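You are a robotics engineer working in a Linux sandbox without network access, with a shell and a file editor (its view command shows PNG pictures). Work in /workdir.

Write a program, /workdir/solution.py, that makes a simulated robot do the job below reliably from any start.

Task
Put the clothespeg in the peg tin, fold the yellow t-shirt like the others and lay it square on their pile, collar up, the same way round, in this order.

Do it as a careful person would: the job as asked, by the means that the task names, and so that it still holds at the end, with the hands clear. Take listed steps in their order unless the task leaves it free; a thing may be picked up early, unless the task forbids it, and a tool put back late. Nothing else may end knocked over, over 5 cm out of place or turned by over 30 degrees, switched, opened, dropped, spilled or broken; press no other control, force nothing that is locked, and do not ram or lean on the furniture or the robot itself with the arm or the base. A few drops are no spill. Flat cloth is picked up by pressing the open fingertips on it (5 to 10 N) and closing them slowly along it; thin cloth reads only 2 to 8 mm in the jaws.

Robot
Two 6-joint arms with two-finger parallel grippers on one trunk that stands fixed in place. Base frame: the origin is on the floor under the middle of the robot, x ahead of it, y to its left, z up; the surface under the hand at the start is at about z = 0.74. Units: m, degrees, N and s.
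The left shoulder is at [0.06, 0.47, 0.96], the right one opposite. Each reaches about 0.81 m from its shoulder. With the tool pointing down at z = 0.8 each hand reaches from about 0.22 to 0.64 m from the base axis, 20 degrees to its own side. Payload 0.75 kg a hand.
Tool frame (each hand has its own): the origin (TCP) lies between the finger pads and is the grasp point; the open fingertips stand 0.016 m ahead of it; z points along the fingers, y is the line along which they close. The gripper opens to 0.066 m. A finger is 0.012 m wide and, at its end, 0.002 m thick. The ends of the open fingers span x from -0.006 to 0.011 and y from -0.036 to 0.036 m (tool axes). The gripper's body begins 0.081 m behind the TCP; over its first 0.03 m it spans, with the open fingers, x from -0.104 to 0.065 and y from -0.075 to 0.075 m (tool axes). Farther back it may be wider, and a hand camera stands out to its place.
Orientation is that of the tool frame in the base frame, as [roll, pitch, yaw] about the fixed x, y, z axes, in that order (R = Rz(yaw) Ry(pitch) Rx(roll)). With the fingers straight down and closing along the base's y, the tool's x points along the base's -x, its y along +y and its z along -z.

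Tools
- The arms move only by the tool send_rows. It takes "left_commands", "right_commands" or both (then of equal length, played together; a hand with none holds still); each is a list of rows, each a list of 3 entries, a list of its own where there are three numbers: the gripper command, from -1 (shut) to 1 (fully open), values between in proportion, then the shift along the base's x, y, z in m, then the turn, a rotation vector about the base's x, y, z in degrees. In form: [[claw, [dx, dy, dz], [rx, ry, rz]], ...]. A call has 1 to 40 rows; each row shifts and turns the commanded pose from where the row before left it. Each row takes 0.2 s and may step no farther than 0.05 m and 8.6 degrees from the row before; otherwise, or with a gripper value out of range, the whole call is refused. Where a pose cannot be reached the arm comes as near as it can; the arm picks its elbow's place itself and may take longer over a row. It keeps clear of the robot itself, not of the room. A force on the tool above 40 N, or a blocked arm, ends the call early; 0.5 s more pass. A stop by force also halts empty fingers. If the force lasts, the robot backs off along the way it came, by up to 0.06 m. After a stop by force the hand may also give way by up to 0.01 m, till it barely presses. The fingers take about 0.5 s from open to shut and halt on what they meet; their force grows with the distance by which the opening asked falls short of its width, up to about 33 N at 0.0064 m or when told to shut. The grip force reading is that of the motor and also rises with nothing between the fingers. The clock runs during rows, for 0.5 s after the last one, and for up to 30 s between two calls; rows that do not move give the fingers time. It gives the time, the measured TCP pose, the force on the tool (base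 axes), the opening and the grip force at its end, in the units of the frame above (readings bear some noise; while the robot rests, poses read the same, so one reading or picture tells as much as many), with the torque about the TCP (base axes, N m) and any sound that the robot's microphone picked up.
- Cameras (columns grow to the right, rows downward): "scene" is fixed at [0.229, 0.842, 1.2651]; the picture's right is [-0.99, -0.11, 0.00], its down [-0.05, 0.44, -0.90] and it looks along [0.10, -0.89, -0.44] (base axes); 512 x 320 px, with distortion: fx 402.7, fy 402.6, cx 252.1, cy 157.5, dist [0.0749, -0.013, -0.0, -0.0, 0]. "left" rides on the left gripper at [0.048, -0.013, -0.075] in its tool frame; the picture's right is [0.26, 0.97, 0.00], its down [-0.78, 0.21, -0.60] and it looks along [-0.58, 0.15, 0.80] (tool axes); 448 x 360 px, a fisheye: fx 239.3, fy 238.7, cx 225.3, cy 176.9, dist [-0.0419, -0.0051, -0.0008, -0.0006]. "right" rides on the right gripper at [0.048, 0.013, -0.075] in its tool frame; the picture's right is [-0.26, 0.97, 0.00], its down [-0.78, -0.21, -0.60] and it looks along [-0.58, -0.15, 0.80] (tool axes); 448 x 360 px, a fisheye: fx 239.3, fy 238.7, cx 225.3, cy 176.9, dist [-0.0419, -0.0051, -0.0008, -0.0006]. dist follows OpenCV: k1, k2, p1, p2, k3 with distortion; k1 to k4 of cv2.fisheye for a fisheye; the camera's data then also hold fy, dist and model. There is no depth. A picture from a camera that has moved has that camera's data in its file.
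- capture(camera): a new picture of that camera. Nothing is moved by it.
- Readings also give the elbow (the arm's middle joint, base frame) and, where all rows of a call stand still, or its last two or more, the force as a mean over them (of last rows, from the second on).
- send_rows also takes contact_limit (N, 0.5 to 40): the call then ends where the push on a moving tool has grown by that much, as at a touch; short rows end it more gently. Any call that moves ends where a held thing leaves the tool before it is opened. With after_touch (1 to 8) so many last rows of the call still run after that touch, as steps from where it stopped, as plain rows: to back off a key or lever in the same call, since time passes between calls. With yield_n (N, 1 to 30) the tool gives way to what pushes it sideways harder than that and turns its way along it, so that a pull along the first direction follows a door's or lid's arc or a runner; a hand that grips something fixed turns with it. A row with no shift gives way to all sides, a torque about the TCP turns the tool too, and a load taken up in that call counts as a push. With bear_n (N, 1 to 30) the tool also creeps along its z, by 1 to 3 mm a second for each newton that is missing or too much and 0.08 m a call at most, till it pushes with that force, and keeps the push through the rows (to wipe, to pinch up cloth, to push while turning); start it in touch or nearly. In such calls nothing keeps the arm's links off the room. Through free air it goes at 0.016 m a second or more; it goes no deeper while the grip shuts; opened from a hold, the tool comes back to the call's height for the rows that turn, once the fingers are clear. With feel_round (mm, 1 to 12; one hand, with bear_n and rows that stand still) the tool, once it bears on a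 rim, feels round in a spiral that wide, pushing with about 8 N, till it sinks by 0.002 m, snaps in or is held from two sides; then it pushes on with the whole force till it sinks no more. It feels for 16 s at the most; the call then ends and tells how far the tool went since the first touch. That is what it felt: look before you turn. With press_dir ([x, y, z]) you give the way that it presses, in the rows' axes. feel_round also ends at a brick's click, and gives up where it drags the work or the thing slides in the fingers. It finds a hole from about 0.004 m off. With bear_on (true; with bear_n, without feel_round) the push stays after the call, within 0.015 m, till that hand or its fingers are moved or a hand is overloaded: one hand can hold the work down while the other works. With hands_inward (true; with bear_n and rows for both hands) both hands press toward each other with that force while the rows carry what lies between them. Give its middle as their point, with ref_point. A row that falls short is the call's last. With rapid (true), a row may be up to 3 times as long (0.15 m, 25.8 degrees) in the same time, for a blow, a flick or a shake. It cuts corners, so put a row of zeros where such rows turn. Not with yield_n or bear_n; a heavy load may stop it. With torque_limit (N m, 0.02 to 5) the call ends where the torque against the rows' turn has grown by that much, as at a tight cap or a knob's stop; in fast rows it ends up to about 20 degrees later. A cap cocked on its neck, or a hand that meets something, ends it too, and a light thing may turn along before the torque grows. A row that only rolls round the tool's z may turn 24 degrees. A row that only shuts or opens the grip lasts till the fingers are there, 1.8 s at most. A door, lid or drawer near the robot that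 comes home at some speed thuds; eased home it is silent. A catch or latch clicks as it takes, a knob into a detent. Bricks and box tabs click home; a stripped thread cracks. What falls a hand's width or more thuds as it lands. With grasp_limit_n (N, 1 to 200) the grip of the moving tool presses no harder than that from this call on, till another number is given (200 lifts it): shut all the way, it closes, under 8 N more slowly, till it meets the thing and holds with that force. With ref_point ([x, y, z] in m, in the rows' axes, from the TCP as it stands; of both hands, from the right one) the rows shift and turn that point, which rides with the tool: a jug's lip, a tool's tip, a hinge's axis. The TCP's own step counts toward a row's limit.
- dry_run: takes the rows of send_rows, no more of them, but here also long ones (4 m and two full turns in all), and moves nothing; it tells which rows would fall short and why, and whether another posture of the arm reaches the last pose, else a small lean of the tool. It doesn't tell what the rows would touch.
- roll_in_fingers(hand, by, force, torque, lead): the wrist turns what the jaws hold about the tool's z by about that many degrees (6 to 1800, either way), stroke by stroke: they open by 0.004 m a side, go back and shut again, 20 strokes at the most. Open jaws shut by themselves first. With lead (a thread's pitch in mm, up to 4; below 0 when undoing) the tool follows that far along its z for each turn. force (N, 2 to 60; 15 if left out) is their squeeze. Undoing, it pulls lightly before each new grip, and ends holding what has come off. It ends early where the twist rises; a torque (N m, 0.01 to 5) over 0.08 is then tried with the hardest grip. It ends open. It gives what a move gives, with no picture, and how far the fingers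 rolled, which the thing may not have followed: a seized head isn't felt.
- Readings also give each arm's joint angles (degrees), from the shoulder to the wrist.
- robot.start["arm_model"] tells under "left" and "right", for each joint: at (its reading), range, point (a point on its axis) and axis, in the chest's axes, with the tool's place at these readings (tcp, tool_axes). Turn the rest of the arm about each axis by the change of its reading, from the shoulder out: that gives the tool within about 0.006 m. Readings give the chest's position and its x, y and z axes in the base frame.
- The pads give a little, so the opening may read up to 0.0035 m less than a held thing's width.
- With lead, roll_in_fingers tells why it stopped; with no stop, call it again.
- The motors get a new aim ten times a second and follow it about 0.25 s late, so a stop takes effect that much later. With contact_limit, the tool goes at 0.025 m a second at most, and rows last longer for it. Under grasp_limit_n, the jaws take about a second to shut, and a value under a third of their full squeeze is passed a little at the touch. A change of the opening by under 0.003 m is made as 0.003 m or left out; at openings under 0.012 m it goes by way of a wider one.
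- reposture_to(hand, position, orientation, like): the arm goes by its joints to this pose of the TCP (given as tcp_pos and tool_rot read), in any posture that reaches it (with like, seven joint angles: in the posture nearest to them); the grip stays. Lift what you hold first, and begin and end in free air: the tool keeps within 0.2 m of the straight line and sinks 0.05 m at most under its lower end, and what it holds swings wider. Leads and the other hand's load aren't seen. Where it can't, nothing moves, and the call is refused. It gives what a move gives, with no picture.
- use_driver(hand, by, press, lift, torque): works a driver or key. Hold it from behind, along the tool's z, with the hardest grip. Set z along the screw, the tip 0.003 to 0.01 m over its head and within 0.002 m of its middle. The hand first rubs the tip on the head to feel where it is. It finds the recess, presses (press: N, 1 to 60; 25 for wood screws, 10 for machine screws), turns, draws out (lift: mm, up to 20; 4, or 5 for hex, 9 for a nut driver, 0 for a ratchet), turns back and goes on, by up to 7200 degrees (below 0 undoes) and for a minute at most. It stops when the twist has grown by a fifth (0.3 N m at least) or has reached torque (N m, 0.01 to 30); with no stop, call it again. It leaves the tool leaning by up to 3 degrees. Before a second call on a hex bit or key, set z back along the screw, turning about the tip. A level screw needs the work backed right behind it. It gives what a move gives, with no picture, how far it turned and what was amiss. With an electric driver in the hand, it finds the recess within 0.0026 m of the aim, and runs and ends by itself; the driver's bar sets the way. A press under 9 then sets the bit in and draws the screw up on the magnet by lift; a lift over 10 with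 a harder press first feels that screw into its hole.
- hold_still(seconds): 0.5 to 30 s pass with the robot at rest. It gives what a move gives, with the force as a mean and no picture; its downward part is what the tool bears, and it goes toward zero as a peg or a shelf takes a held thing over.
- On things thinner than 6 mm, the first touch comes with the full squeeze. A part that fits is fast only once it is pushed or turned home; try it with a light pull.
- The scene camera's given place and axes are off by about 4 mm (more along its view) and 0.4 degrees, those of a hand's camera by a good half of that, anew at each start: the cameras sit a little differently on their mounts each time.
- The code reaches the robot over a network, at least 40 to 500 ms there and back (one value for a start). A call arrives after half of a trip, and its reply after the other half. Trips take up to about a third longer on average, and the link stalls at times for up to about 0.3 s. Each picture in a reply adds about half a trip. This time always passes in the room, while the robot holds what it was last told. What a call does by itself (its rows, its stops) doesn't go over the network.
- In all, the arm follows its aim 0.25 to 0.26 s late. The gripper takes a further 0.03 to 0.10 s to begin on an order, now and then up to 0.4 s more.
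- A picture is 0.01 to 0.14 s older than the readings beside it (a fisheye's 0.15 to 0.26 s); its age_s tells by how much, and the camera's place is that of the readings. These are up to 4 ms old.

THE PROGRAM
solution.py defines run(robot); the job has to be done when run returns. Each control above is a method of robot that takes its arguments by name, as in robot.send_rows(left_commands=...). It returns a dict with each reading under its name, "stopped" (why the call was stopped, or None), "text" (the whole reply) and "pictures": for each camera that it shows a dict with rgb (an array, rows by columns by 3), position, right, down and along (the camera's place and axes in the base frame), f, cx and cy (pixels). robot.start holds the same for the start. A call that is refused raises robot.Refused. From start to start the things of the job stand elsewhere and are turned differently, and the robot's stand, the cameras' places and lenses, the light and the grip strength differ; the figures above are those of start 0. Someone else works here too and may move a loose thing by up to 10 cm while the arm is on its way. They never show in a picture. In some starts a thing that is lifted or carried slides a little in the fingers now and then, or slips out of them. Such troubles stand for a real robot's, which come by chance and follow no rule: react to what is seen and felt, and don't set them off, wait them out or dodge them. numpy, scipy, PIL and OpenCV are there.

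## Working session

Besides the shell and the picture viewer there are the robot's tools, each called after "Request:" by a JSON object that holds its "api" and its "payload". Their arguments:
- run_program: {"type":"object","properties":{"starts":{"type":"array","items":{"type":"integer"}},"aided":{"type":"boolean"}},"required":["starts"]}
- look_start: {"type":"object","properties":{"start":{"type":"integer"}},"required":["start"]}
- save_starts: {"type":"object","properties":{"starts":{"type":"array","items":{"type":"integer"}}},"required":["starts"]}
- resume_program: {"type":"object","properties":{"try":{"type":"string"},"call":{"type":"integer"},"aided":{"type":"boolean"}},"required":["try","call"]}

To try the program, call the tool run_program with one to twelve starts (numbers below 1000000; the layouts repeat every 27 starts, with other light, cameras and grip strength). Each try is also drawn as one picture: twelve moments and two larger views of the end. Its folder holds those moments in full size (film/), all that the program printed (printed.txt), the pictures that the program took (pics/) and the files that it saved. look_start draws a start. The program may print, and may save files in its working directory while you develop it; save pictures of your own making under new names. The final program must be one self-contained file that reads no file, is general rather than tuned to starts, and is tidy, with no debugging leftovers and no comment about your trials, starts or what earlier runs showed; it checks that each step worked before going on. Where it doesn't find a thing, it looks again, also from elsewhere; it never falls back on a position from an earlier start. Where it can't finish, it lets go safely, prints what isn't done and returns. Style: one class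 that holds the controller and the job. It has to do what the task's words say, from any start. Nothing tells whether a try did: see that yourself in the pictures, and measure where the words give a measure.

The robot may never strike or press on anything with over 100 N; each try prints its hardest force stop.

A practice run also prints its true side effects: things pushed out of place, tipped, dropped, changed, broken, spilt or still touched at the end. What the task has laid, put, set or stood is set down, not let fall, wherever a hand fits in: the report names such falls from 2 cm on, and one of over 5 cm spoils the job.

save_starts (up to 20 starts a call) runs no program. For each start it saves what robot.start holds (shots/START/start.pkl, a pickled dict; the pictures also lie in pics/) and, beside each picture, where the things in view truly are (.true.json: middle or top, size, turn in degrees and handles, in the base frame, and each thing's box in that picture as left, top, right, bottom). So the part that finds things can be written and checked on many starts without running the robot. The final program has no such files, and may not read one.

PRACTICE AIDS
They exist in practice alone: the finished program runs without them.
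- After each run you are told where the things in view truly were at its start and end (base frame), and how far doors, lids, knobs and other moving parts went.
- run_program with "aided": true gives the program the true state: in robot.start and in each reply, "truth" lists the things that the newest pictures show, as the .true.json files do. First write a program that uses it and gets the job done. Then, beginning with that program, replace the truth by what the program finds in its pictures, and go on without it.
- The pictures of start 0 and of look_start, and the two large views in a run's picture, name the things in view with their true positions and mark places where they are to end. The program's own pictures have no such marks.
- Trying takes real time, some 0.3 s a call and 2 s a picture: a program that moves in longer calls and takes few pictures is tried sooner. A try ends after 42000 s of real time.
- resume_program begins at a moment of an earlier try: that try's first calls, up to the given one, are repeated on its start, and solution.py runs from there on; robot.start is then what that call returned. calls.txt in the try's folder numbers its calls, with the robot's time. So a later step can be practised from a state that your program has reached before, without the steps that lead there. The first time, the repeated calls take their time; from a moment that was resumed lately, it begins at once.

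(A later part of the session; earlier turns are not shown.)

```bash
cd /workdir/dev; cat dev.py ed.py; cat v3.py; cat final.py; cat stages.py scenes.py; ls /workdir/runs; ls /workdir/runs/022_start12
```

```text
"""Development wrapper: logs, keeps pictures and checkpoints."""
import sys, time, pickle, os, shutil, traceback, functools
sys.path.insert(0,'/workdir/dev')
import job
from job import *
class Enough(BaseException): pass
LIMIT=dict(real=4200,advance=12,trouble=3)
class Link:
    def __init__(s,robot):
        s.r=robot; s.start=robot.start; s.Refused=robot.Refused; s.n=0; s.truth={}; s.f=open('log.txt','w'); s.note(robot.start); s.tags=['']; s.job=None; s.last=robot.start; s.t0=time.time(); s.shown={}; s.count={}
    @property
    def tag(s): return '.'.join(s.tags[-2:]).strip('.')
    def note(s,r):
        for t in r.get('truth',[]) or []: s.truth[t['name']]=t
    def say(s,*a): print(*a,file=s.f,flush=True)
    def send_rows(s,**kw):
        if time.time()-s.t0>LIMIT['real']: raise SystemError('time limit')
        t=time.time(); L=s.last=s.r.send_rows(**kw); s.n+=1; s.note(L); hands=[h for h in SIDE if h+'_commands' in kw]
        line='#%d %s [%.1f s, %d rows, real %.0f/%.0f] %s'%(s.n,s.tag,L['clock'],len(kw[hands[0]+'_commands']),time.time()-t,time.time()-s.t0,L['stopped'] or '')
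        for h in hands:
            J=s.job; p,R=forward(h,np.radians(np.delete(L[h+'_joint angles'],2))+J.error[h][:6])
            line+=' | %s %s e%s lean %.0f F%s w%.1f'%(h[0],J.aim[h].p.round(3).tolist(),((p-J.aim[h].p)*1000).round().astype(int).tolist(),np.degrees(np.arccos(-R[2,2])),np.round(L[h+'_contact_force']).astype(int).tolist(),L[h+'_gripper_width']*1000)
        extra=[l for l in L['text'].split('\n') if not l.startswith(('clock','left_','right_','chest','left joints','right joints'))]
        s.say(line.replace(', ',','),*extra); return L
    def reposture_to(s,**kw):
        s.n+=1; s.say('#%d reposture'%s.n,kw['hand']); s.last=s.r.reposture_to(**kw); return s.last
    def capture(s,camera):
        r=s.r.capture(camera=camera); s.n+=1; s.note(r)
        pickle.dump(dict(cam=camera,tag=s.tag,pic=r['pictures'][camera],error=s.job.error,mount=s.job.mount,state={k:v for k,v in s.last.items() if k not in('pictures','text','arm_model')},truth=dict(s.truth)),open('cap%03d_%s_%s.pkl'%(s.n,camera,s.tag),'wb'))
        return r
    def __getattr__(s,k): return getattr(s.r,k)
def short(x):
    if isinstance(x,np.ndarray): return str(np.round(x,3).tolist()) if x.size<=12 else 'arr%s'%(x.shape,)
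    if isinstance(x,(float,np.floating)): return '%.3f'%x
    if isinstance(x,SimpleNamespace): return 'pic' if hasattr(x,'rgb') else '<'+' '.join('%s=%s'%(k,short(v)) for k,v in vars(x).items())+'>'
    if isinstance(x,dict): return '{'+' '.join('%s:%s'%(k,short(v)) for k,v in x.items())+'}'
    if isinstance(x,(list,tuple)): return 'pics%d'%len(x) if x and hasattr(x[0],'rgb') else '['+' '.join(map(short,x))+']'
    return 'fn' if callable(x) else str(x)
STEPS='take_stock stow_peg grasp_peg deliver_peg make_room shift_tray find_pile push return_pile lift_heap take_end trail open_out lay_flat halve read_halved fetch_pile drape advance finish set_down pinch hoist tauten verify'.split()
NOTED='calibrate tray_in tin_in pile_in peg_in shoulder_hold flaws'.split()
SAVED='make_room advance finish fetch_pile drape return_pile'.split()
PEEK={'hoist','tauten'}
class Dev(Folder):
    def __init__(s,robot,saved=None):
        L=Link(robot); L.job=s; shutil.copy('/workdir/dev/job.py','job.py')
        if saved:
            S=pickle.load(open(saved,'rb')); s.__dict__.update(S['job']); L.truth.update(S['truth']); L.n=S['n']; s.robot=L; L.last=s.state; s.args=S['args']
        else: Folder.__init__(s,L)
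    def save(s,name,args):
        L=s.robot; d={k:v for k,v in s.__dict__.items() if k not in('robot','args')}; d['state']={k:v for k,v in s.state.items() if k not in('pictures','arm_model')}
        pickle.dump(dict(job=d,truth=dict(L.truth),n=L.n,args=args),open('%03d_%s.sav'%(L.n,name),'wb'))
    def truths(s):
        L=s.robot
        for n,t in L.truth.items():
            if n.split()[-1] in('pot','spool') or L.shown.get(n)==str(t.get('centre'))+str(t.get('yaw')) and 'folded' not in n: continue
            L.shown[n]=str(t.get('centre'))+str(t.get('yaw'))
            L.say('      true',n,*[str(t[k]).replace(' ','') for k in ('centre','yaw','own_corners','neck','top_z','lies_open') if k in t])
def traced(name,step):
    f=getattr(Folder,name)
    @functools.wraps(f)
    def g(s,*a,**k):
        L=s.robot
        if step:
            if name in SAVED: s.save(name,a)
            if name in('advance','set_down'):
                L.count[name]=L.count.get(name,0)+1
                if L.count.get('advance',0)>LIMIT['advance'] or L.count.get('set_down',0)>LIMIT['trouble']: raise SystemError('step limit')
            L.say(' '*len(L.tags)+'>',name,short(list(a)) if a else ''); L.tags.append(name)
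        t=time.process_time()
        try:
            r=f(s,*a,**k)
            if r is not None or not step: L.say(' '*len(L.tags)+'=',name,short(r),'(cpu %.1f)'%(time.process_time()-t))
            if name in PEEK and getattr(s,'peek',False): s.shoot('scene')
            if name in('take_stock','find_pile','shift_tray','stow_peg','read_halved','flaws'): s.truths()
            if name=='calibrate': L.say('   errors',*[np.degrees(s.error[h][:6]).round(1) for h in SIDE])
            return r
        except RuntimeError as e:
            L.say(' '*len(L.tags)+'!',name,e); raise
        finally:
            if step: L.tags.pop()
    return g
for n in STEPS+NOTED:
    if hasattr(Folder,n): setattr(Dev,n,traced(n,n in STEPS))
def watch(L):
    for name in ('read_lie','best_push','lies_open','find_shoulders'):
        def g(*a,f=getattr(job,name),name=name,**k):
            t=time.process_time(); r=f(*a,**k)
            L.say('     ',name,[(r.hand,short(r.path[0]),short(r.path[-1])),round(r.toil,1)] if name=='best_push' else short(r),'(cpu %.1f)'%(time.process_time()-t)); return r
        setattr(job,name,g)
def dev(robot,saved=None,cls=Dev,peek=False):
    s=cls(robot,saved); s.peek=peek; watch(s.robot); return s
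def sub(f,*pairs):
    s=open('/workdir/dev/'+f).read()
    for a,b in zip(pairs[::2],pairs[1::2]):
        assert s.count(a)==1,(s.count(a),a[:80])
        s=s.replace(a,b)
    open('/workdir/dev/'+f,'w').write(s)
def between(f,a,b,new):
    s=open('/workdir/dev/'+f).read(); assert s.count(a)==1,a; i=s.index(a); j=s.index(b,i+1)
    open('/workdir/dev/'+f,'w').write(s[:i]+new+s[j:])
import sys,glob,pickle,time; sys.path.insert(0,'/workdir/dev')
from job import *
def load(run,lo,hi=None):
    out=[]
    for f in sorted(glob.glob(f'/workdir/runs/{run}/cap*.pkl')):
        n=int(f.split('/cap')[1][:3])
        if (n in lo) if hi is None else lo<=n<=hi:
            c=pickle.load(open(f,'rb')); J=Folder.__new__(Folder); J.error=c['error']; J.mount=c['mount']; p=J.adopt(c['cam'],c['pic']); p.n=n; p.truth=c['truth']; p.tag=c['tag']; out.append(p)
    return out
def job_at(run,n=None):
    fs=sorted(glob.glob(f'/workdir/runs/{run}/*.sav')); f=[f for f in fs if n is None or int(f.split('/')[-1][:3])<=n] or fs[:1]
    S=pickle.load(open(f[-1],'rb')); J=Folder.__new__(Folder); J.__dict__.update(S['job']); J.args=S['args']; return J
class View:
    """top view: x up, y left"""
    def __init__(s,pics,z=TABLE+0.005,xr=(0.2,0.8),yr=(-0.3,0.5),res=0.0016):
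        s.x1,s.y1,s.res=xr[1],yr[1],res; X,Y=np.meshgrid(np.arange(xr[1],xr[0],-res),np.arange(yr[1],yr[0],-res),indexing='ij'); s.G=np.stack([X,Y],-1); P=at(s.G,z); acc=0; W=1e-12
        for p in pics:
            p.colours=p.colours or colours(p); uv=project(p,P).astype(np.float32); r=lambda im: cv2.remap(np.asarray(im,np.float32),uv[...,0],uv[...,1],cv2.INTER_LINEAR)
            v=P-p.position; d=length(v); w=((r(p.colours['clear'])>0.99)+1e-4)*(r(np.ones(p.rgb.shape[:2]))>0.99)*(v@p.R[:,2]>0.3*d)*(v[...,2]**6/d**8)**2
            acc=acc+w[...,None]*r(p.rgb); W=W+w
        s.im=np.ascontiguousarray(np.clip(acc/W[...,None]*1.15,0,255).astype(np.uint8)[...,::-1])
    def px(s,p): return int(round((s.y1-p[1])/s.res)),int(round((s.x1-p[0])/s.res))
    def poly(s,P,c=(0,0,255),closed=True): cv2.polylines(s.im,[np.array([s.px(p) for p in P],np.int32)],closed,c,1,cv2.LINE_AA); return s
    def dot(s,p,c=(255,0,0),r=3): cv2.circle(s.im,s.px(p),r,c,-1); return s
    def mask(s,m,c=(255,255,255)):
        M=lookup(m.astype(np.float32),s.G)>0.5; s.im[M&~ndimage.binary_erosion(M)]=c; return s
    def text(s,t,y=16): cv2.putText(s.im,t,(4,y),0,0.5,(255,255,255),1,cv2.LINE_AA); return s
def sheet(ims,cols=3,name='m'):
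    ims=[getattr(i,'im',i) for i in ims]; h=max(i.shape[0] for i in ims); w=max(i.shape[1] for i in ims)
    ims=[np.pad(i,((0,h-i.shape[0]+2),(0,w-i.shape[1]+2),(0,0))) for i in ims]; ims+=[0*ims[0]]*(-len(ims)%cols)
    cv2.imwrite(f'/workdir/dev/out/{name}.png',np.vstack([np.hstack(ims[i:i+cols]) for i in range(0,len(ims),cols)]))
def raw(p):
    im=np.ascontiguousarray(p.rgb[...,::-1]); cv2.putText(im,'%d %s'%(p.n,p.tag[-22:]),(4,16),0,0.5,(255,255,255),1,cv2.LINE_AA); return im
"""close views of the bundle on the pile"""
from stages import *
def final(run,which=None):
    ims=[]
    G=[g for g in groups(run) if g[0].endswith(('finish','verify'))]
    for tag,ns in (G if which is None else [G[i] for i in which]):
        P=load(run,ns); T=P[-1].truth; g=T['folded green t-shirt']; c=np.array(g['centre'][:2]); y=T['yellow t-shirt']
        V=View(P,PILE_TOP+0.018,xr=(c[0]-0.16,c[0]+0.16),yr=(c[1]-0.2,c[1]+0.2),res=0.32/360)
        V.im=(V.im/1.15).astype(np.uint8); fr=np.r_[c,g['yaw']+90]
        V.poly(placed(np.array([[1,1],[1,-1],[-1,-1],[-1,1]])*[0.1145,0.0945],fr),(0,255,0))
        m=largest(survey(P,'yellow',PILE_TOP+0.015)>0.5); Q=local(MAP[m],fr); lo,hi=np.percentile(Q,[0.2,99.8],0)+[[-0.002],[0.002]]
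        V.text('%s %d top %.3f'%(run,ns[0],y['top_z'])).text('along %.0f %.0f across %.0f %.0f fill %.2f'%(lo[0]*1e3,hi[0]*1e3,lo[1]*1e3,hi[1]*1e3,area(m)/np.prod(hi-lo)),34)
        ims+=[V,raw(P[0]),raw(P[-1])]
    return ims
if __name__=='__main__':
    sheet([i for r in sys.argv[1:] for i in final(r)],3)
"""top views of every look_down of a run"""
from v3 import *
import re
def groups(run):
    fs=sorted(glob.glob(f'/workdir/runs/{run}/cap*.pkl')); G=[]
    for f in fs:
        m=re.match(r'cap(\d+)_([a-z]+)_(.*)\.pkl',f.split('/')[-1]); n,cam,tag=int(m[1]),m[2],m[3]
        if tag.split('.')[-1] in('advance','read_halved','finish','verify'):
            if G and G[-1][0]==tag and n-G[-1][1][-1]<=2: G[-1][1].append(n)
            else: G.append([tag,[n]])
    return G
def show(run,skip=0,res=0.0018):
    out=[]
    for tag,ns in groups(run)[skip:]:
        P=load(run,ns); t=P[-1].truth.get('yellow t-shirt',{})
        onpile=tag.endswith(('finish','verify'))
        V=View(P,z=PILE_TOP+0.015 if onpile else TABLE+0.006,xr=(0.2,0.8),yr=(-0.45,0.25) if onpile else (-0.25,0.45),res=res).text('%s %d %s %.2f'%(run[4:],ns[0],tag[-12:],t.get('lies_open',0)))
        for i,c in enumerate(t.get('own_corners',[])): V.dot(c,(255,0,0) if i<2 else (0,0,255),2)
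        out.append(V)
    return out
if __name__=='__main__':
    ims=[]
    for a in sys.argv[1:]:
        run,_,skip=a.partition(':'); ims+=show(run,int(skip or 0))
    sheet(ims,4)
from v3 import *
import re
def scenes(run,lo=0,hi=999,crop=(0,0,512,320),k=1.0):
    out=[]
    for f in sorted(glob.glob(f'/workdir/runs/{run}/cap*_scene_*.pkl')):
        n=int(f.split('/cap')[1][:3])
        if lo<=n<=hi and 'advance.pkl' not in f:
            c=pickle.load(open(f,'rb')); im=np.ascontiguousarray(c['pic']['rgb'][crop[1]:crop[3],crop[0]:crop[2],::-1]); im=cv2.resize(im,None,fx=k,fy=k,interpolation=cv2.INTER_CUBIC)
            cv2.putText(im,'%d %s'%(n,c['tag'][-20:]),(4,14),0,0.45,(255,255,255),1,cv2.LINE_AA); out.append(im)
    return out
if __name__=='__main__':
    ims=[]
    for a in sys.argv[1:]:
        run,lo,hi=a.split(':'); ims+=scenes(run,int(lo),int(hi),(30,0,400,300))
    sheet(ims,4)
002_start1
004_start0
005_start2
005_start21
005_start8
006_start0
006_start1
006_start12
006_start2
006_start21
006_start7
007_start22
007_start24
007_start4
008_start19
008_start21
008_start7
009_start19
010_start21
011_start1
011_start10
011_start12
012_start21
013_start21
014_start21
015_start21
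016_start21
017_start20
017_start3
017_start5
018_start12
018_start20
018_start26
018_start3
018_start7
018_start8
019_start0
019_start12
019_start21
020_start12
021_start12
022_start12
109_advance.sav
116_return_pile.sav
125_finish.sav
132_fetch_pile.sav
185_drape.sav
200_return_pile.sav
calls.txt
cap111_left_advance.pkl
cap112_right_advance.pkl
cap114_left_advance.pkl
cap115_right_advance.pkl
cap116_scene_advance.pkl
cap121_scene_halve.hoist.pkl
cap127_left_finish.read_halved.pkl
cap128_right_finish.read_halved.pkl
cap130_left_finish.read_halved.pkl
cap131_right_finish.read_halved.pkl
cap132_scene_finish.read_halved.pkl
cap142_right_fetch_pile.find_pile.pkl
cap144_right_fetch_pile.find_pile.pkl
cap152_right_fetch_pile.find_pile.pkl
cap154_right_fetch_pile.find_pile.pkl
cap162_right_fetch_pile.find_pile.pkl
cap164_right_fetch_pile.find_pile.pkl
cap169_right_fetch_pile.find_pile.pkl
cap171_right_fetch_pile.find_pile.pkl
cap176_right_fetch_pile.find_pile.pkl
cap178_right_fetch_pile.find_pile.pkl
cap183_right_fetch_pile.find_pile.pkl
cap185_right_fetch_pile.find_pile.pkl
cap190_scene_drape.hoist.pkl
cap192_scene_drape.hoist.pkl
cap198_right_advance.finish.pkl
cap200_right_advance.finish.pkl
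cap206_right_return_pile.find_pile.pkl
cap208_right_return_pile.find_pile.pkl
cap216_right_return_pile.find_pile.pkl
cap218_right_return_pile.find_pile.pkl
cap223_right_return_pile.find_pile.pkl
cap225_right_return_pile.find_pile.pkl
cap230_right_return_pile.find_pile.pkl
cap232_right_return_pile.find_pile.pkl
cap237_right_return_pile.find_pile.pkl
cap239_right_return_pile.find_pile.pkl
cap244_right_return_pile.find_pile.pkl
cap246_right_return_pile.find_pile.pkl
cap251_right_return_pile.find_pile.pkl
cap253_right_return_pile.find_pile.pkl
cap258_right_return_pile.find_pile.pkl
cap260_right_return_pile.find_pile.pkl
cap265_right_return_pile.find_pile.pkl
cap267_right_return_pile.find_pile.pkl
cap272_right_return_pile.find_pile.pkl
cap274_right_return_pile.find_pile.pkl
cap283_right_return_pile.find_pile.pkl
cap285_right_return_pile.find_pile.pkl
cap291_right_return_pile.find_pile.pkl
cap293_right_return_pile.find_pile.pkl
cap298_right_return_pile.find_pile.pkl
cap300_right_return_pile.find_pile.pkl
cap305_right_return_pile.find_pile.pkl
cap307_right_return_pile.find_pile.pkl
cap312_right_return_pile.find_pile.pkl
cap314_right_return_pile.find_pile.pkl
cap319_right_return_pile.find_pile.pkl
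cap321_right_return_pile.find_pile.pkl
cap326_right_return_pile.find_pile.pkl
cap328_right_return_pile.find_pile.pkl
cap330_right_finish.pkl
cap332_right_finish.pkl
film
film.png
job.py
log.txt
pics
printed.txt
solution.py
```

```bash
cd /workdir/dev; cat fake.py t_push.py t_plan.py pushlog.py; cat /workdir/shots/12/*.true.json | head -c 3000
```

```text
"""A kinematic stand-in: follows rows exactly; checks row limits and notes joint extremes."""
import sys,pickle,json; sys.path.insert(0,'/workdir/dev')
from job import *
class Refused(Exception): pass
class Fake:
    Refused=Refused
    def __init__(s,k=0):
        s.start=pickle.load(open(f'/workdir/shots/{k}/start.pkl','rb')); s.state=dict(s.start)
        s.q={h:np.radians(np.delete(s.start[h+'_joint angles'],2)) for h in SIDE}; s.pose={h:forward(h,s.q[h]) for h in SIDE}; s.rows=0; s.notes=[]; s.things=[]
    def balls(s,h):
        p,R=s.pose[h]; return np.r_[np.c_[HAND_BALLS[:,:3]@R.T+p,HAND_BALLS[:,3]],np.c_[np.linspace(p-R[:,2]*HAND,elbow(h,s.q[h]),8),np.full(8,0.033)]]
    def send_rows(s,**kw):
        n=len(next(iter(kw.values()))); assert n<=40; s.rows+=n+2.5
        for i in range(n):
            for h in SIDE:
                if h+'_commands' not in kw: continue
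                g,d,r=kw[h+'_commands'][i]; assert length(np.array(d))<=0.05 and length(np.array(r))<=8.6 and abs(g)<=1,(g,d,r)
                p,R=s.pose[h]; s.pose[h]=p,R=p+d,Rotation.from_rotvec(r,degrees=True).as_matrix()@R
                q=inverse(h,p,R); jump=np.degrees(abs(q-s.q[h])).max(); s.q[h]=q; q=np.degrees(q)
                if strain(h,p,R)>0.004: s.notes.append('%s strain %.3f'%(h,strain(h,p,R)))
                if jump>35: s.notes.append('%s jump %.0f'%(h,jump))
                if q[4]<12: s.notes.append('%s q5 %.0f'%(h,q[4]))
                if abs(q[5])>175: s.notes.append('%s q6 %.0f'%(h,q[5]))
                if abs(q[3])>120: s.notes.append('%s q4 %.0f'%(h,q[3]))
                s.state[h+'_joint angles']=np.insert(q,2,0).tolist(); s.state[h+'_gripper_width']=max(0.004,(g+1)*0.033)
            a,b=s.balls('left'),s.balls('right'); gap=np.min(length(a[:,None,:3]-b[:,:3])-a[:,None,3]-b[:,3])
            if gap<0.005: s.notes.append('gap %.3f'%gap)
            for h,B in zip(SIDE,(a,b)):
                for box in (STAND,*s.things):
                    d=min(distance_to(box,B[2:])-B[2:,3])
                    if d<0.003: s.notes.append('%s box%.2f %.3f'%(h,box.top,d))
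                if min(B[2:,2]-B[2:,3])<TABLE+0.003: s.notes.append('%s table'%h)
        s.state.update(stopped=None,text=''); return dict(s.state)
    def capture(s,camera): return dict(pictures={camera:s.start['pictures'][camera]})
from fake import *
import glob,time,collections
def layout(k):
    T={}
    for f in glob.glob(f'/workdir/shots/{k}/pics/*.true.json'):
        for t in json.load(open(f))['things']: T[t['name']]=t
    return T
def make(k):
    T=layout(k); E={8:.372,12:.212,2:.24,5:.22}.get(k,.27); r=Fake(k); J=Folder(r)
    g,tin,tr=T['folded green t-shirt'],T['wash tin'],T['washing tray']
    J.things={'pile':block([*g['centre'][:2],g['yaw']+90],FOLDED,PILE_TOP),'tin':block([*tin.get('centre',tin.get('top'))[:2],tin['yaw']],TIN,RIM+0.005),'tray':block([0.45,0.535,0],TRAY,RIM)}
    J.table=depth_in(painted(np.array([[E,-0.72],[0.95,-0.72],[0.95,0.63],[E,0.63]]))); J.edge=E
    J.homes={'pile':J.things['pile'].frame.copy()}; r.things=[J.things['tin'],J.things['tray']]
    def find(near): J.things['pile'].frame=near; print('.',end='')
    J.find_pile=find
    J.move(J.parked(*SIDE)); r.notes=[]
    return J,r
import job
_st=job.stance; faults=[]
def st(*a,**k):
    r=_st(*a,**k); faults.append((r.fault,r.effort)); return r
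job.stance=st
def notes(r,what):
    print('   fault/effort',np.max(faults+[(0,0)],0).round(4),end=''); faults.clear()
    print('  ',what,'t=%.0f'%(r.rows*0.2),dict(collections.Counter(' '.join(n.split()[:-1]) for n in r.notes)),sorted(set(r.notes))[:3]); r.notes=[]; r.rows=0
if __name__=='__main__':
  for k in map(int,sys.argv[1:]):
    for ang in (90,-90):
        J,r=make(k); print(k,ang,J.homes['pile'],J.things['tin'].frame)
        o=np.array([max(0.44,J.edge+0.135),MIDDLE-0.012])+(0-0.088-HALF_FOLD)*toward(ang); fr=np.r_[o,ang]
        sh=painted(placed(SHIRT,fr))&(local(MAP,fr)[...,0]>HALF_FOLD)
        halved=SimpleNamespace(frame=fr,fold=HALF_FOLD,mask=sh,top='left' if ang>0 else 'right')
        t=time.time()
        try:
            J.fetch_pile(halved); notes(r,'fetch'); r.things.append(J.things['pile']); J.drape(halved); notes(r,'drape'); r.things.pop(); J.return_pile(); notes(r,'back')
        except RuntimeError as e: print('   FAIL',e)
        print('   cpu %.0f'%(time.time()-t))
from t_push import *
import job
L={3:((.466,-.482,3),(.711,-.341,-73),.324),26:((.377,-.443,5),(.607,-.356,-82),.224)}
def lay(k):
    if k in L: return L[k]
    T=layout(k); g,t=T['folded green t-shirt'],T['wash tin']
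    return (*g['centre'][:2],g['yaw']+90),(*t['top'][:2],t['yaw']),{8:.372,12:.212,2:.24,5:.22,7:.26,6:.264}.get(k,.275)
rng=np.random.default_rng(0)
for k in map(int,sys.argv[1:]):
  for ang in (90,-90):
    pile,tin,E=lay(k); J=Folder(Fake(0)); J.edge=E
    J.things={'pile':block(pile,FOLDED,PILE_TOP),'tin':block(tin,TIN,RIM+0.005),'tray':block([0.45,0.535,0],TRAY,RIM)}
    J.table=depth_in(painted(np.array([[E,-0.76],[0.95,-0.76],[0.95,0.63],[E,0.63]]))); J.homes={'pile':np.array(pile)}
    o=np.array([max(0.44,E+0.135),MIDDLE-0.012])+(0-0.088-HALF_FOLD)*toward(ang); fr=np.r_[o,ang]
    sh=painted(placed(SHIRT,fr))&(local(MAP,fr)[...,0]>HALF_FOLD); halved=SimpleNamespace(frame=fr,fold=HALF_FOLD,mask=sh,top='left' if ang>0 else 'right')
    cache={}; pg=job.push_guide
    def guide(e,r,t):
        key=e.__name__
        if key not in cache: t0=time.time(); cache[key]=pg(e,r,t); cache['t']=time.time()-t0
        return cache[key]
    job.push_guide=guide; log=[]; clear=[]
    J.push=lambda h,p: log.append(h[0])
    def find(near):
        f=J.things['pile'].frame=near+rng.normal(size=3)*[0.008,0.008,3.5]; clear.append(distance_to(J.things['tin'],at(placed(dense(FOLDED*1.07),f),TABLE)).min())
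    J.find_pile=find; res=[]; ends=[]
    for rep in range(20):
        J.things['pile'].frame=np.array(pile); r=[]
        for step in (lambda:J.fetch_pile(halved),J.return_pile):
            log.clear()
            try: step(); r+=[len(log),log.count('l')]
            except RuntimeError: r+=[99,0]
            if len(r)==2: ends.append(J.things['pile'].frame*[1,1,0]+[0,0,wrap(J.things['pile'].frame[2])])
        res.append(r)
    res=np.array(res); job.push_guide=pg
    print(k,ang,'fetch med %d max %d | back med %d max %d fails %d left %.1f | at'%(np.median(res[:,0]),res[:,0].max(),np.median(res[:,2]),res[:,2].max(),(res[:,2]==99).sum(),res[:,3].mean()),np.mean(ends,0).round(2),'tin gap p5 %.3f'%np.percentile(clear,5),'guide %.1f s'%cache['t'],flush=True)
import sys,re,ast
import numpy as np
for run in sys.argv[1:]:
    print(run); g=None
    for l in open(f'/workdir/runs/{run}/log.txt'):
        if 'best_push' in l:
            m=re.search(r"\('(\w+)', '(.*?)', '(.*?)'\)",l)
            if m: print('  push',*m.groups(),l.split('),')[1].split(']')[0],end=' ')
        if '> find_pile' in l: print('want',l.split('find_pile')[1].strip()[1:-1],end=' ')
        if 'true folded green' in l: g=l.split()[4:6]
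        if 'true folded blue' in l and g and seen:
            b=l.split()[4:6]; G=np.array(ast.literal_eval(g[0])); B=np.array(ast.literal_eval(b[0])); a=np.radians(float(g[1])+90); d=(B-G)[:2]
            print('got',G[:2],float(g[1])+90,'blue rel',(np.array([d@[np.cos(a),np.sin(a)],d@[-np.sin(a),np.cos(a)]])*1000).round(),float(b[1])-float(g[1]),G[2],B[2]); seen=False
        if '= find_pile' in l: seen=True
        elif '> take_stock' in l: seen=Falsecat: '/workdir/shots/12/*.true.json': No such file or directory
```

```bash
cd /workdir/dev; python3 pushlog.py 022_start12 2>&1 | cut -c1-260; grep -n "push \[" ../runs/022_start12/log.txt | cut -c1-200 | head -70
```

```text
022_start12
Traceback (most recent call last):
  File "/workdir/dev/pushlog.py", line 11, in <module>
    if 'true folded blue' in l and g and seen:
                                         ^^^^
NameError: name 'seen' is not defined
33:      best_push [('right', '[0.375, -0.546, 94.329]', '[0.352, -0.247, 94.329]'), np.float64(5.1)] (cpu 0.0)
34:    > push [right arr(31, 3)]
35:#133 fetch_pile.push [257.7 s,16 rows,real 28/514]  | l [0.34,0.42,1.04] e[3,-4,4] lean 1 F[4,-2,2] w66.0 | r [0.378,-0.587,0.753] e[-1,-2,10] lean 23 F[1,-1,2] w66.0
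36:#134 fetch_pile.push [259.2 s,3 rows,real 4/519]  | r [0.373,-0.523,0.749] e[5,-5,9] lean 23 F[3,0,10] w66.0
37:#135 fetch_pile.push [260.5 s,2 rows,real 6/525]  | r [0.369,-0.463,0.753] e[0,-3,6] lean 23 F[2,-3,3] w66.0
38:#136 fetch_pile.push [261.9 s,2 rows,real 6/531]  | r [0.364,-0.403,0.753] e[-1,-1,6] lean 23 F[4,-1,2] w66.0
39:#137 fetch_pile.push [263.1 s,2 rows,real 8/540]  | r [0.36,-0.343,0.752] e[-1,-2,7] lean 23 F[1,0,0] w66.0
40:#138 fetch_pile.push [264.4 s,2 rows,real 7/546]  | r [0.355,-0.283,0.752] e[-4,-4,7] lean 23 F[-2,-2,3] w66.0
41:#139 fetch_pile.push [265.5 s,1 rows,real 6/553]  | r [0.353,-0.253,0.752] e[-1,-4,8] lean 23 F[-2,-2,3] w66.0
42:#140 fetch_pile.push [267.2 s,4 rows,real 7/559]  | r [0.357,-0.303,0.885] e[-7,0,-3] lean 23 F[-1,0,-2] w66.0
50:      best_push [('right', '[0.283, -0.073, 278.521]', '[0.379, -0.334, 341.546]'), np.float64(3.1)] (cpu 0.0)
51:    > push [right arr(23, 3)]
52:#145 fetch_pile.push [276.2 s,12 rows,real 11/589]  | l [0.34,0.42,1.04] e[2,-2,2] lean 1 F[1,-1,1] w66.0 | r [0.279,-0.037,0.754] e[-6,-1,5] lean 8 F[-2,-2,11] w64.8
53:#146 fetch_pile.push [278.0 s,4 rows,real 7/596]  | r [0.279,-0.125,0.758] e[-5,5,0] lean 5 F[1,6,0] w66.0
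54:#147 fetch_pile.push [279.8 s,4 rows,real 10/606]  | r [0.289,-0.202,0.758] e[-5,0,0] lean 8 F[1,2,-2] w66.0
55:#148 fetch_pile.push [281.7 s,4 rows,real 11/617]  | r [0.322,-0.274,0.758] e[-4,1,2] lean 12 F[2,3,-3] w66.0
56:#149 fetch_pile.push [283.5 s,4 rows,real 9/626]  | r [0.373,-0.331,0.756] e[-2,4,4] lean 25 F[1,2,0] w66.0
57:#150 fetch_pile.push [285.2 s,4 rows,real 6/631]  | r [0.326,-0.316,0.885] e[-3,-4,-2] lean 21 F[0,-1,-2] w66.0
65:      best_push [('right', '[0.497, -0.435, 74.551]', '[0.557, -0.212, 126.118]'), np.float64(1.6)] (cpu 0.0)
66:    > push [right arr(19, 3)]
67:#155 fetch_pile.push [295.9 s,9 rows,real 8/658]  | l [0.34,0.42,1.04] e[1,-2,3] lean 1 F[1,0,0] w66.0 | r [0.486,-0.475,0.753] e[-1,-1,7] lean 23 F[1,-1,1] w66.0
68:#156 fetch_pile.push [297.7 s,4 rows,real 6/664]  | r [0.52,-0.409,0.751] e[-2,-25,8] lean 23 F[-10,-11,12] w65.6
69:#157 fetch_pile.push [299.4 s,4 rows,real 8/672]  | r [0.554,-0.337,0.755] e[0,-14,4] lean 23 F[-5,-5,6] w65.8
70:#158 fetch_pile.push [301.1 s,4 rows,real 9/681]  | r [0.565,-0.257,0.755] e[2,-16,3] lean 23 F[-6,-4,5] w65.6
71:#159 fetch_pile.push [302.3 s,2 rows,real 6/686]  | r [0.561,-0.217,0.755] e[8,-23,4] lean 23 F[-6,-6,5] w65.6
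72:#160 fetch_pile.push [304.0 s,4 rows,real 7/693]  | r [0.589,-0.256,0.886] e[-3,-3,-16] lean 15 F[-1,0,-1] w66.0
80:      best_push [('right', '[0.551, -0.252, 105.25]', '[0.554, -0.225, 110.98]'), np.float64(2.5)] (cpu 0.0)
81:    > push [right [[0.551, -0.252, 105.25], [0.553, -0.239, 108.115], [0.554, -0.225, 110.98]]]
82:#165 fetch_pile.push [313.7 s,10 rows,real 8/718]  | l [0.34,0.42,1.04] e[1,-2,3] lean 1 F[2,0,0] w66.0 | r [0.562,-0.291,0.753] e[0,-4,6] lean 23 F[-1,-2,7] w65.5
83:#166 fetch_pile.push [315.1 s,2 rows,real 3/721]  | r [0.556,-0.231,0.753] e[11,-26,5] lean 22 F[-5,-8,8] w65.6
84:#167 fetch_pile.push [316.9 s,4 rows,real 4/725]  | r [0.574,-0.278,0.885] e[-7,4,-19] lean 23 F[0,1,-3] w66.0
92:      best_push [('right', '[0.547, -0.253, 104.347]', '[0.551, -0.227, 110.076]'), np.float64(2.5)] (cpu 0.0)
93:    > push [right [[0.547, -0.253, 104.347], [0.549, -0.24, 107.212], [0.551, -0.227, 110.076]]]
94:#172 fetch_pile.push [326.3 s,10 rows,real 9/748]  | l [0.34,0.42,1.04] e[1,-2,3] lean 1 F[1,0,0] w66.0 | r [0.557,-0.293,0.753] e[0,-6,6] lean 23 F[-7,-4,10] w65.3
95:#173 fetch_pile.push [327.6 s,2 rows,real 5/753]  | r [0.553,-0.233,0.757] e[3,-11,2] lean 22 F[-6,-7,6] w66.0
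96:#174 fetch_pile.push [329.4 s,4 rows,real 6/758]  | r [0.57,-0.28,0.885] e[-4,2,-18] lean 23 F[0,1,-2] w66.0
104:      best_push [('right', '[0.543, -0.243, 104.359]', '[0.547, -0.217, 110.088]'), np.float64(2.6)] (cpu 0.0)
105:    > push [right [[0.543, -0.243, 104.359], [0.545, -0.23, 107.224], [0.547, -0.217, 110.088]]]
106:#179 fetch_pile.push [338.5 s,10 rows,real 9/783]  | l [0.34,0.42,1.04] e[1,-1,3] lean 1 F[0,-1,1] w66.0 | r [0.553,-0.283,0.753] e[1,-6,6] lean 23 F[-2,-2,6] w65.5
107:#180 fetch_pile.push [339.8 s,2 rows,real 4/787]  | r [0.549,-0.222,0.753] e[7,-21,6] lean 22 F[-6,-10,8] w66.0
108:#181 fetch_pile.push [341.5 s,4 rows,real 8/795]  | r [0.566,-0.269,0.885] e[-4,1,-18] lean 24 F[0,1,-2] w66.0
138:      best_push [('right', '[0.458, -0.26, 102.957]', '[0.401, -0.114, 68.58]'), np.float64(9.0)] (cpu 0.0)
139:  > push [right arr(13, 3)]
140:#201 return_pile.push [394.3 s,11 rows,real 40/1675]  | l [0.34,0.42,1.04] e[1,-2,-1] lean 1 F[1,0,0] w66.0 | r [0.468,-0.302,0.752] e[2,-4,8] lean 31 F[2,1,2] w65.6
141:#202 return_pile.push [396.1 s,4 rows,real 8/1684]  | r [0.436,-0.235,0.75] e[26,-32,8] lean 30 F[4,-11,8] w65.8
142:#203 return_pile.push [397.8 s,4 rows,real 73/1757] stopped in row 4 (right hand): the force on the tool passed its limit at 40 N (the readings are from after the stop); the commanded pose is now 
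153:      best_push [('left', '[0.46, 0.026, 264.355]', '[0.433, -0.101, 281.544]'), np.float64(7.9)] (cpu 0.0)
154:  > push [left arr(13, 3)]
155:#209 return_pile.push [410.2 s,13 rows,real 12/1813]  | l [0.465,0.069,0.752] e[2,7,8] lean 30 F[-14,13,17] w63.8 | r [0.34,-0.42,1.04] e[13,-4,3] lean 2 F[4,1,2] w65.6 stops so far: 1, the hardes
156:#210 return_pile.push [412.0 s,4 rows,real 15/1828]  | l [0.45,0.003,0.756] e[34,33,3] lean 30 F[-6,16,15] w65.8 stops so far: 1, the hardest at 40 N
157:#211 return_pile.push [413.6 s,4 rows,real 62/1890]  | l [0.435,-0.061,0.76] e[11,12,-1] lean 30 F[-4,6,6] w66.0 stops so far: 1, the hardest at 40 N
158:#212 return_pile.push [415.0 s,2 rows,real 44/1934]  | l [0.431,-0.093,0.759] e[14,15,-1] lean 30 F[-9,15,13] w65.6 stops so far: 1, the hardest at 40 N
159:#213 return_pile.push [416.7 s,4 rows,real 19/1953]  | l [0.421,-0.044,0.884] e[-4,-2,-21] lean 29 F[5,-6,-1] w66.0 stops so far: 1, the hardest at 40 N
160:#214 return_pile.push [419.8 s,11 rows,real 12/1965]  | l [0.34,0.42,1.04] e[1,-3,-6] lean 2 F[0,0,-2] w66.0 stops so far: 1, the hardest at 40 N
169:      best_push [('right', '[0.435, -0.09, 274.448]', '[0.421, -0.141, 285.908]'), np.float64(7.1)] (cpu 0.0)
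170:  > push [right arr(5, 3)]
171:#219 return_pile.push [427.8 s,10 rows,real 9/1990]  | l [0.34,0.42,1.04] e[1,-3,-5] lean 2 F[0,-1,-1] w66.0 | r [0.432,-0.052,0.754] e[11,-11,2] lean 12 F[0,1,6] w65.6 stops so far: 1, the hardes
172:#220 return_pile.push [429.6 s,4 rows,real 23/2012]  | r [0.419,-0.134,0.752] e[2,7,3] lean 29 F[3,10,3] w65.3 stops so far: 1, the hardest at 40 N
173:#221 return_pile.push [431.3 s,4 rows,real 24/2037]  | r [0.406,-0.086,0.884] e[9,-10,-18] lean 31 F[1,0,-2] w65.6 stops so far: 1, the hardest at 40 N
182:      best_push [('right', '[0.427, -0.142, 280.75]', '[0.424, -0.155, 283.614]'), np.float64(6.7)] (cpu 0.0)
183:  > push [right [[0.427, -0.142, 280.75], [0.424, -0.155, 283.614]]]
184:#226 return_pile.push [440.8 s,11 rows,real 7/2057]  | l [0.34,0.42,1.04] e[1,-3,-4] lean 2 F[0,0,0] w66.0 | r [0.419,-0.1,0.752] e[8,-4,5] lean 30 F[1,0,1] w65.6 stops so far: 1, the hardest at 4
185:#227 return_pile.push [442.1 s,2 rows,real 6/2064]  | r [0.423,-0.147,0.752] e[-3,14,3] lean 29 F[2,13,5] w65.3 stops so far: 1, the hardest at 40 N
186:#228 return_pile.push [443.8 s,4 rows,real 24/2088]  | r [0.411,-0.099,0.884] e[7,-10,-15] lean 31 F[0,0,-2] w65.6 stops so far: 1, the hardest at 40 N
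195:      best_push [('right', '[0.553, -0.361, 102.152]', '[0.558, -0.335, 107.882]'), np.float64(6.3)] (cpu 0.0)
196:  > push [right [[0.553, -0.361, 102.152], [0.556, -0.348, 105.017], [0.558, -0.335, 107.882]]]
197:#233 return_pile.push [454.7 s,18 rows,real 10/2113]  | l [0.34,0.42,1.04] e[1,-3,-3] lean 2 F[1,0,0] w66.0 | r [0.562,-0.401,0.753] e[9,-3,7] lean 23 F[0,0,3] w65.5 stops so far: 1, the hardest a
198:#234 return_pile.push [456.1 s,2 rows,real 4/2117]  | r [0.56,-0.341,0.752] e[14,-27,5] lean 22 F[-7,-6,8] w65.5 stops so far: 1, the hardest at 40 N
199:#235 return_pile.push [457.9 s,4 rows,real 32/2149]  | r [0.576,-0.39,0.884] e[3,-4,-15] lean 30 F[1,0,-3] w65.6 stops so far: 1, the hardest at 40 N
211:      best_push [('right', '[0.553, -0.352, 104.014]', '[0.557, -0.326, 109.744]'), np.float64(6.1)] (cpu 0.0)
```

```bash
cd /workdir/dev; python3 final.py 022_start12; cat ../runs/022_start12/printed.txt | head -30
```

```text
Pile: a move ended early (stopped in row 4 (right hand): the force on the tool passed its limit at 40 N (the readings are from after the stop); the commanded pose is now the measured one)
Pile: a move ended early (stopped in row 4 (right hand): the force on the tool passed its limit at 40 N (the readings are from after the stop); the commanded pose is now the measured one)
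Pile: a move ended early (stopped in row 4 (right hand): the force on the tool passed its limit at 41 N (the readings are from after the stop); the commanded pose is now the measured one)
Pile: a move ended early (stopped in row 4 (right hand): the force on the tool passed its limit at 40 N (the readings are from after the stop); the commanded pose is now the measured one)
```

View /workdir/dev/out/m.png

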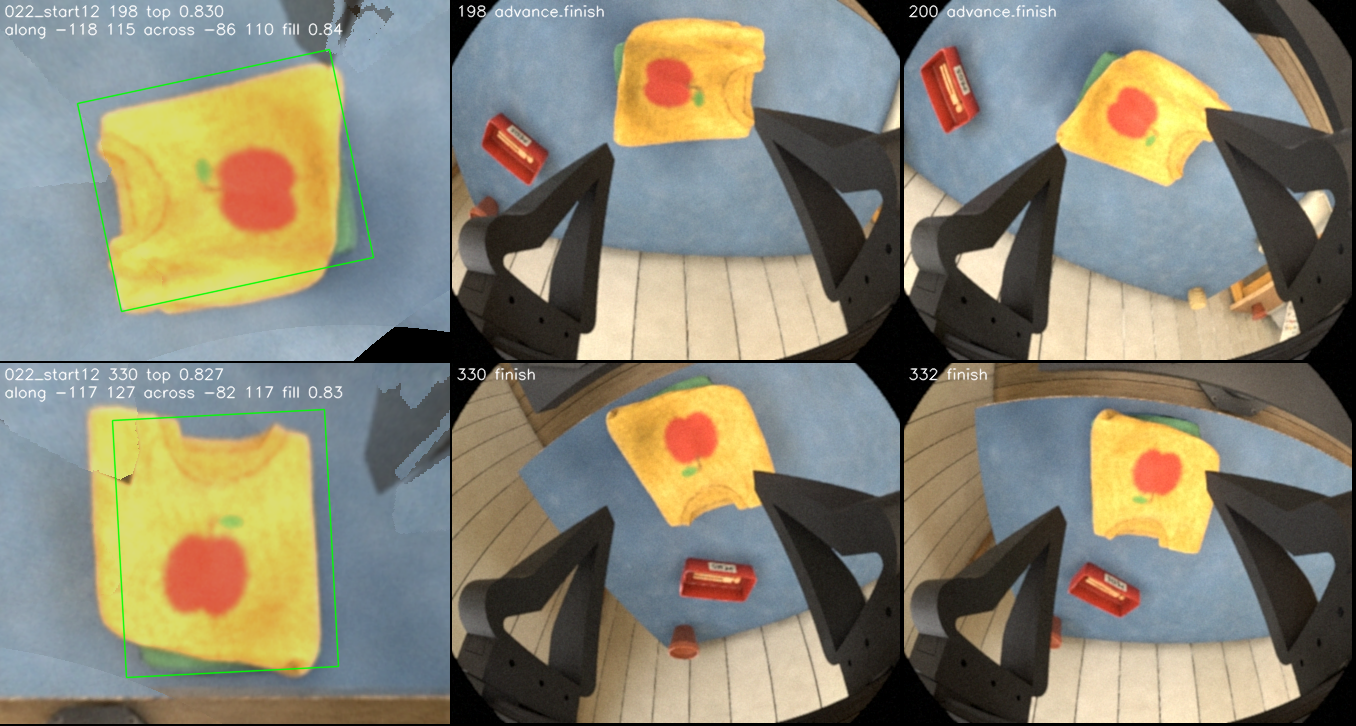

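View /workdir/start0/pics/000_scene.png

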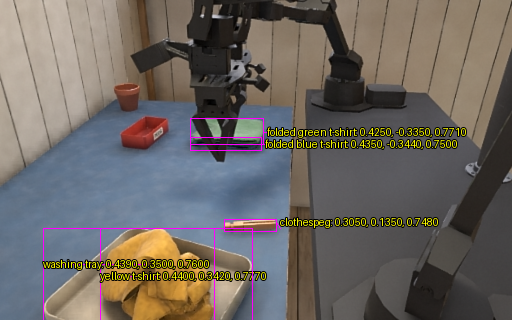

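```bash
cd /workdir/dev; sed -i 's/print(run); g=None/print(run); g=None; seen=False/' pushlog.py; python3 pushlog.py 022_start12 2>&1 | cut -c1-260; cat ../shots/12/pics/000_scene.true.json | head -c 3500
```

```text
022_start12
  push right [0.375, -0.546, 94.329] [0.352, -0.247, 94.329]  np.float64(5.1) want [0.346, -0.158, 4.329] got [ 0.35  -0.155] 8.0 blue rel [12.  2.] -2.0 0.771 0.75
  push right [0.283, -0.073, 278.521] [0.379, -0.334, 341.546]  np.float64(3.1) want [0.48, -0.315, 71.546] got [ 0.49  -0.315] 73.0 blue rel [ 9. -0.] -3.0 0.771 0.75
  push right [0.497, -0.435, 74.551] [0.557, -0.212, 126.118]  np.float64(1.6) want [0.458, -0.144, 126.118] got [ 0.483 -0.153] 104.0 blue rel [9. 3.] -1.0 0.771 0.75
  push right [0.551, -0.252, 105.25] [0.554, -0.225, 110.98]  np.float64(2.5) want [0.476, -0.133, 110.98] got [ 0.481 -0.153] 103.0 blue rel [10.  4.] -1.0 0.771 0.75
  push right [0.547, -0.253, 104.347] [0.551, -0.227, 110.076]  np.float64(2.5) want [0.474, -0.134, 110.076] got [ 0.476 -0.143] 103.0 blue rel [8. 2.] -1.0 0.771 0.75
  push right [0.543, -0.243, 104.359] [0.547, -0.217, 110.088]  np.float64(2.6) want [0.47, -0.123, 110.088] got [ 0.472 -0.141] 102.0 blue rel [8. 2.] -1.0 0.771 0.75
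  push right [0.458, -0.26, 102.957] [0.401, -0.114, 68.58]  np.float64(9.0) want [0.48, -0.022, 68.58] got [ 0.474 -0.088] 83.0 blue rel [ 5. -8.] -1.0 0.771 0.75
  push left [0.46, 0.026, 264.355] [0.433, -0.101, 281.544]  np.float64(7.9) want [0.475, -0.209, 101.544] got [ 0.489 -0.199] 93.0 blue rel [7. 1.] -1.0 0.771 0.75
  push right [0.435, -0.09, 274.448] [0.421, -0.141, 285.908]  np.float64(7.1) want [0.491, -0.24, 105.908] got [ 0.493 -0.247] 99.0 blue rel [7. 4.] -1.0 0.771 0.75
  push right [0.427, -0.142, 280.75] [0.424, -0.155, 283.614]  np.float64(6.7) want [0.49, -0.256, 103.614] got [ 0.494 -0.258] 101.0 blue rel [6. 3.] -1.0 0.771 0.75
  push right [0.553, -0.361, 102.152] [0.558, -0.335, 107.882]  np.float64(6.3) want [0.485, -0.239, 107.882] got [ 0.492 -0.252] 102.0 blue rel [6. 4.] -1.0 0.771 0.75
  push right [0.553, -0.352, 104.014] [0.557, -0.326, 109.744]  np.float64(6.1) want [0.481, -0.232, 109.744] got [ 0.487 -0.241] 103.0 blue rel [7. 4.] 0.0 0.771 0.75
  push right [0.55, -0.34, 104.7] [0.552, -0.327, 107.565]  np.float64(6.2) want [0.479, -0.23, 107.565] got [ 0.487 -0.241] 103.0 blue rel [7. 4.] 0.0 0.771 0.75
  push right [0.551, -0.34, 105.213] [0.553, -0.327, 108.077]  np.float64(6.1) want [0.479, -0.231, 108.077] got [ 0.484 -0.236] 104.0 blue rel [6. 3.] -1.0 0.771 0.75
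  push right [0.412, -0.136, 284.845] [0.41, -0.149, 287.71]  np.float64(6.0) want [0.483, -0.246, 107.71] got [ 0.488 -0.249] 106.0 blue rel [7. 1.] -1.0 0.771 0.75
  push right [0.434, -0.135, 277.123] [0.432, -0.157, 279.988]  np.float64(5.5) want [0.471, -0.266, 99.988] got [ 0.492 -0.264] 104.0 blue rel [6. 4.] -1.0 0.771 0.75
  push right [0.496, -0.143, 285.15] [0.499, -0.486, 204.936]  np.float64(4.8) want [0.379, -0.497, 24.936] got [ 0.392 -0.517] 40.0 blue rel [-1. -3.] -1.0 0.771 0.75
  push right [0.408, -0.615, 130.882] [0.337, -0.557, 110.829]  np.float64(3.9) want [0.351, -0.455, 20.829] got [ 0.353 -0.454] 23.0 blue rel [ 2. -3.] -1.0 0.771 0.75
  push right [0.355, -0.348, 294.661] [0.388, -0.39, 283.202]  np.float64(3.2) want [0.36, -0.489, 13.202] got [ 0.356 -0.464] 20.0 blue rel [ 3. -0.] -1.0 0.771 0.75
  push right [0.366, -0.358, 290.368] [0.39, -0.391, 281.773]  np.float64(3.2) want [0.359, -0.489, 11.773] got [ 0.357 -0.487] 14.0 blue rel [4. 4.] -1.0 0.771 0.75
  push right [0.353, -0.389, 284.732] [0.371, -0.429, 279.003]  np.float64(3.4) want [0.36, -0.522, 9.003] got [ 0.357 -0.487] 14.0 blue rel [4. 4.] -1.0 0.771 0.75
  push right [0.355, -0.389, 283.629] [0.375, -0.44, 276.467]  np.float64(3.4) want [0.361, -0.532, 6.467] got [ 0.358 -0.512] 8.0 blue rel [5. 4.] -2.0 0.771 0.75
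  push right [0.34, -0.599, 97.61] [0.325, -0.547, 90.448]  np.float64(3.3) want [0.35, -0.457, 0.448] got [ 0.356 -0.447] 3.0 blue rel [5. 2.] -1.0 0.771 0.75
{"time_s": 0.0, "things": [{"name": "clothespeg", "centre": [0.294, 0.069, 0.748], "size": [0.111, 0.016, 0.016], "yaw": 95.0, "tilt": 0, "foot_top_z": [0.74, 0.756], "box": [279, 215, 303, 228]}, {"name": "wash tin", "top": [0.624, -0.492, 0.744], "size": [0.154, 0.079], "yaw": -127.0}, {"name": "yellow t-shirt", "centre": [0.418, 0.294, 0.777], "corners": [[0.382, 0.399, 0.748], [0.312, 0.302, 0.746], [0.379, 0.205, 0.747], [0.52, 0.289, 0.784]], "top_z": 0.849, "own_corners": [[0.403, 0.274, 0.745], [0.411, 0.325, 0.746], [0.384, 0.378, 0.745], [0.468, 0.247, 0.745]], "lies_open": 0.18, "neck": [0.415, 0.32, 0.813], "box": [250, 225, 391, 322]}, {"name": "washing tray", "centre": [0.414, 0.302, 0.76], "size": [0.23, 0.27, 0.04], "yaw": -91.0, "tilt": 0, "foot_top_z": [0.74, 0.78], "box": [212, 235, 447, 324]}, {"name": "folded green t-shirt", "centre": [0.372, -0.459, 0.771], "size": [0.189, 0.229, 0.021], "yaw": -87.0, "tilt": 0, "foot_top_z": [0.761, 0.782], "box": [139, 154, 221, 179]}, {"name": "folded blue t-shirt", "centre": [0.385, -0.465, 0.75], "size": [0.189, 0.229, 0.021], "yaw": -89.0, "tilt": 0, "foot_top_z": [0.738, 0.762], "box": [137, 169, 218, 185]}]}
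```

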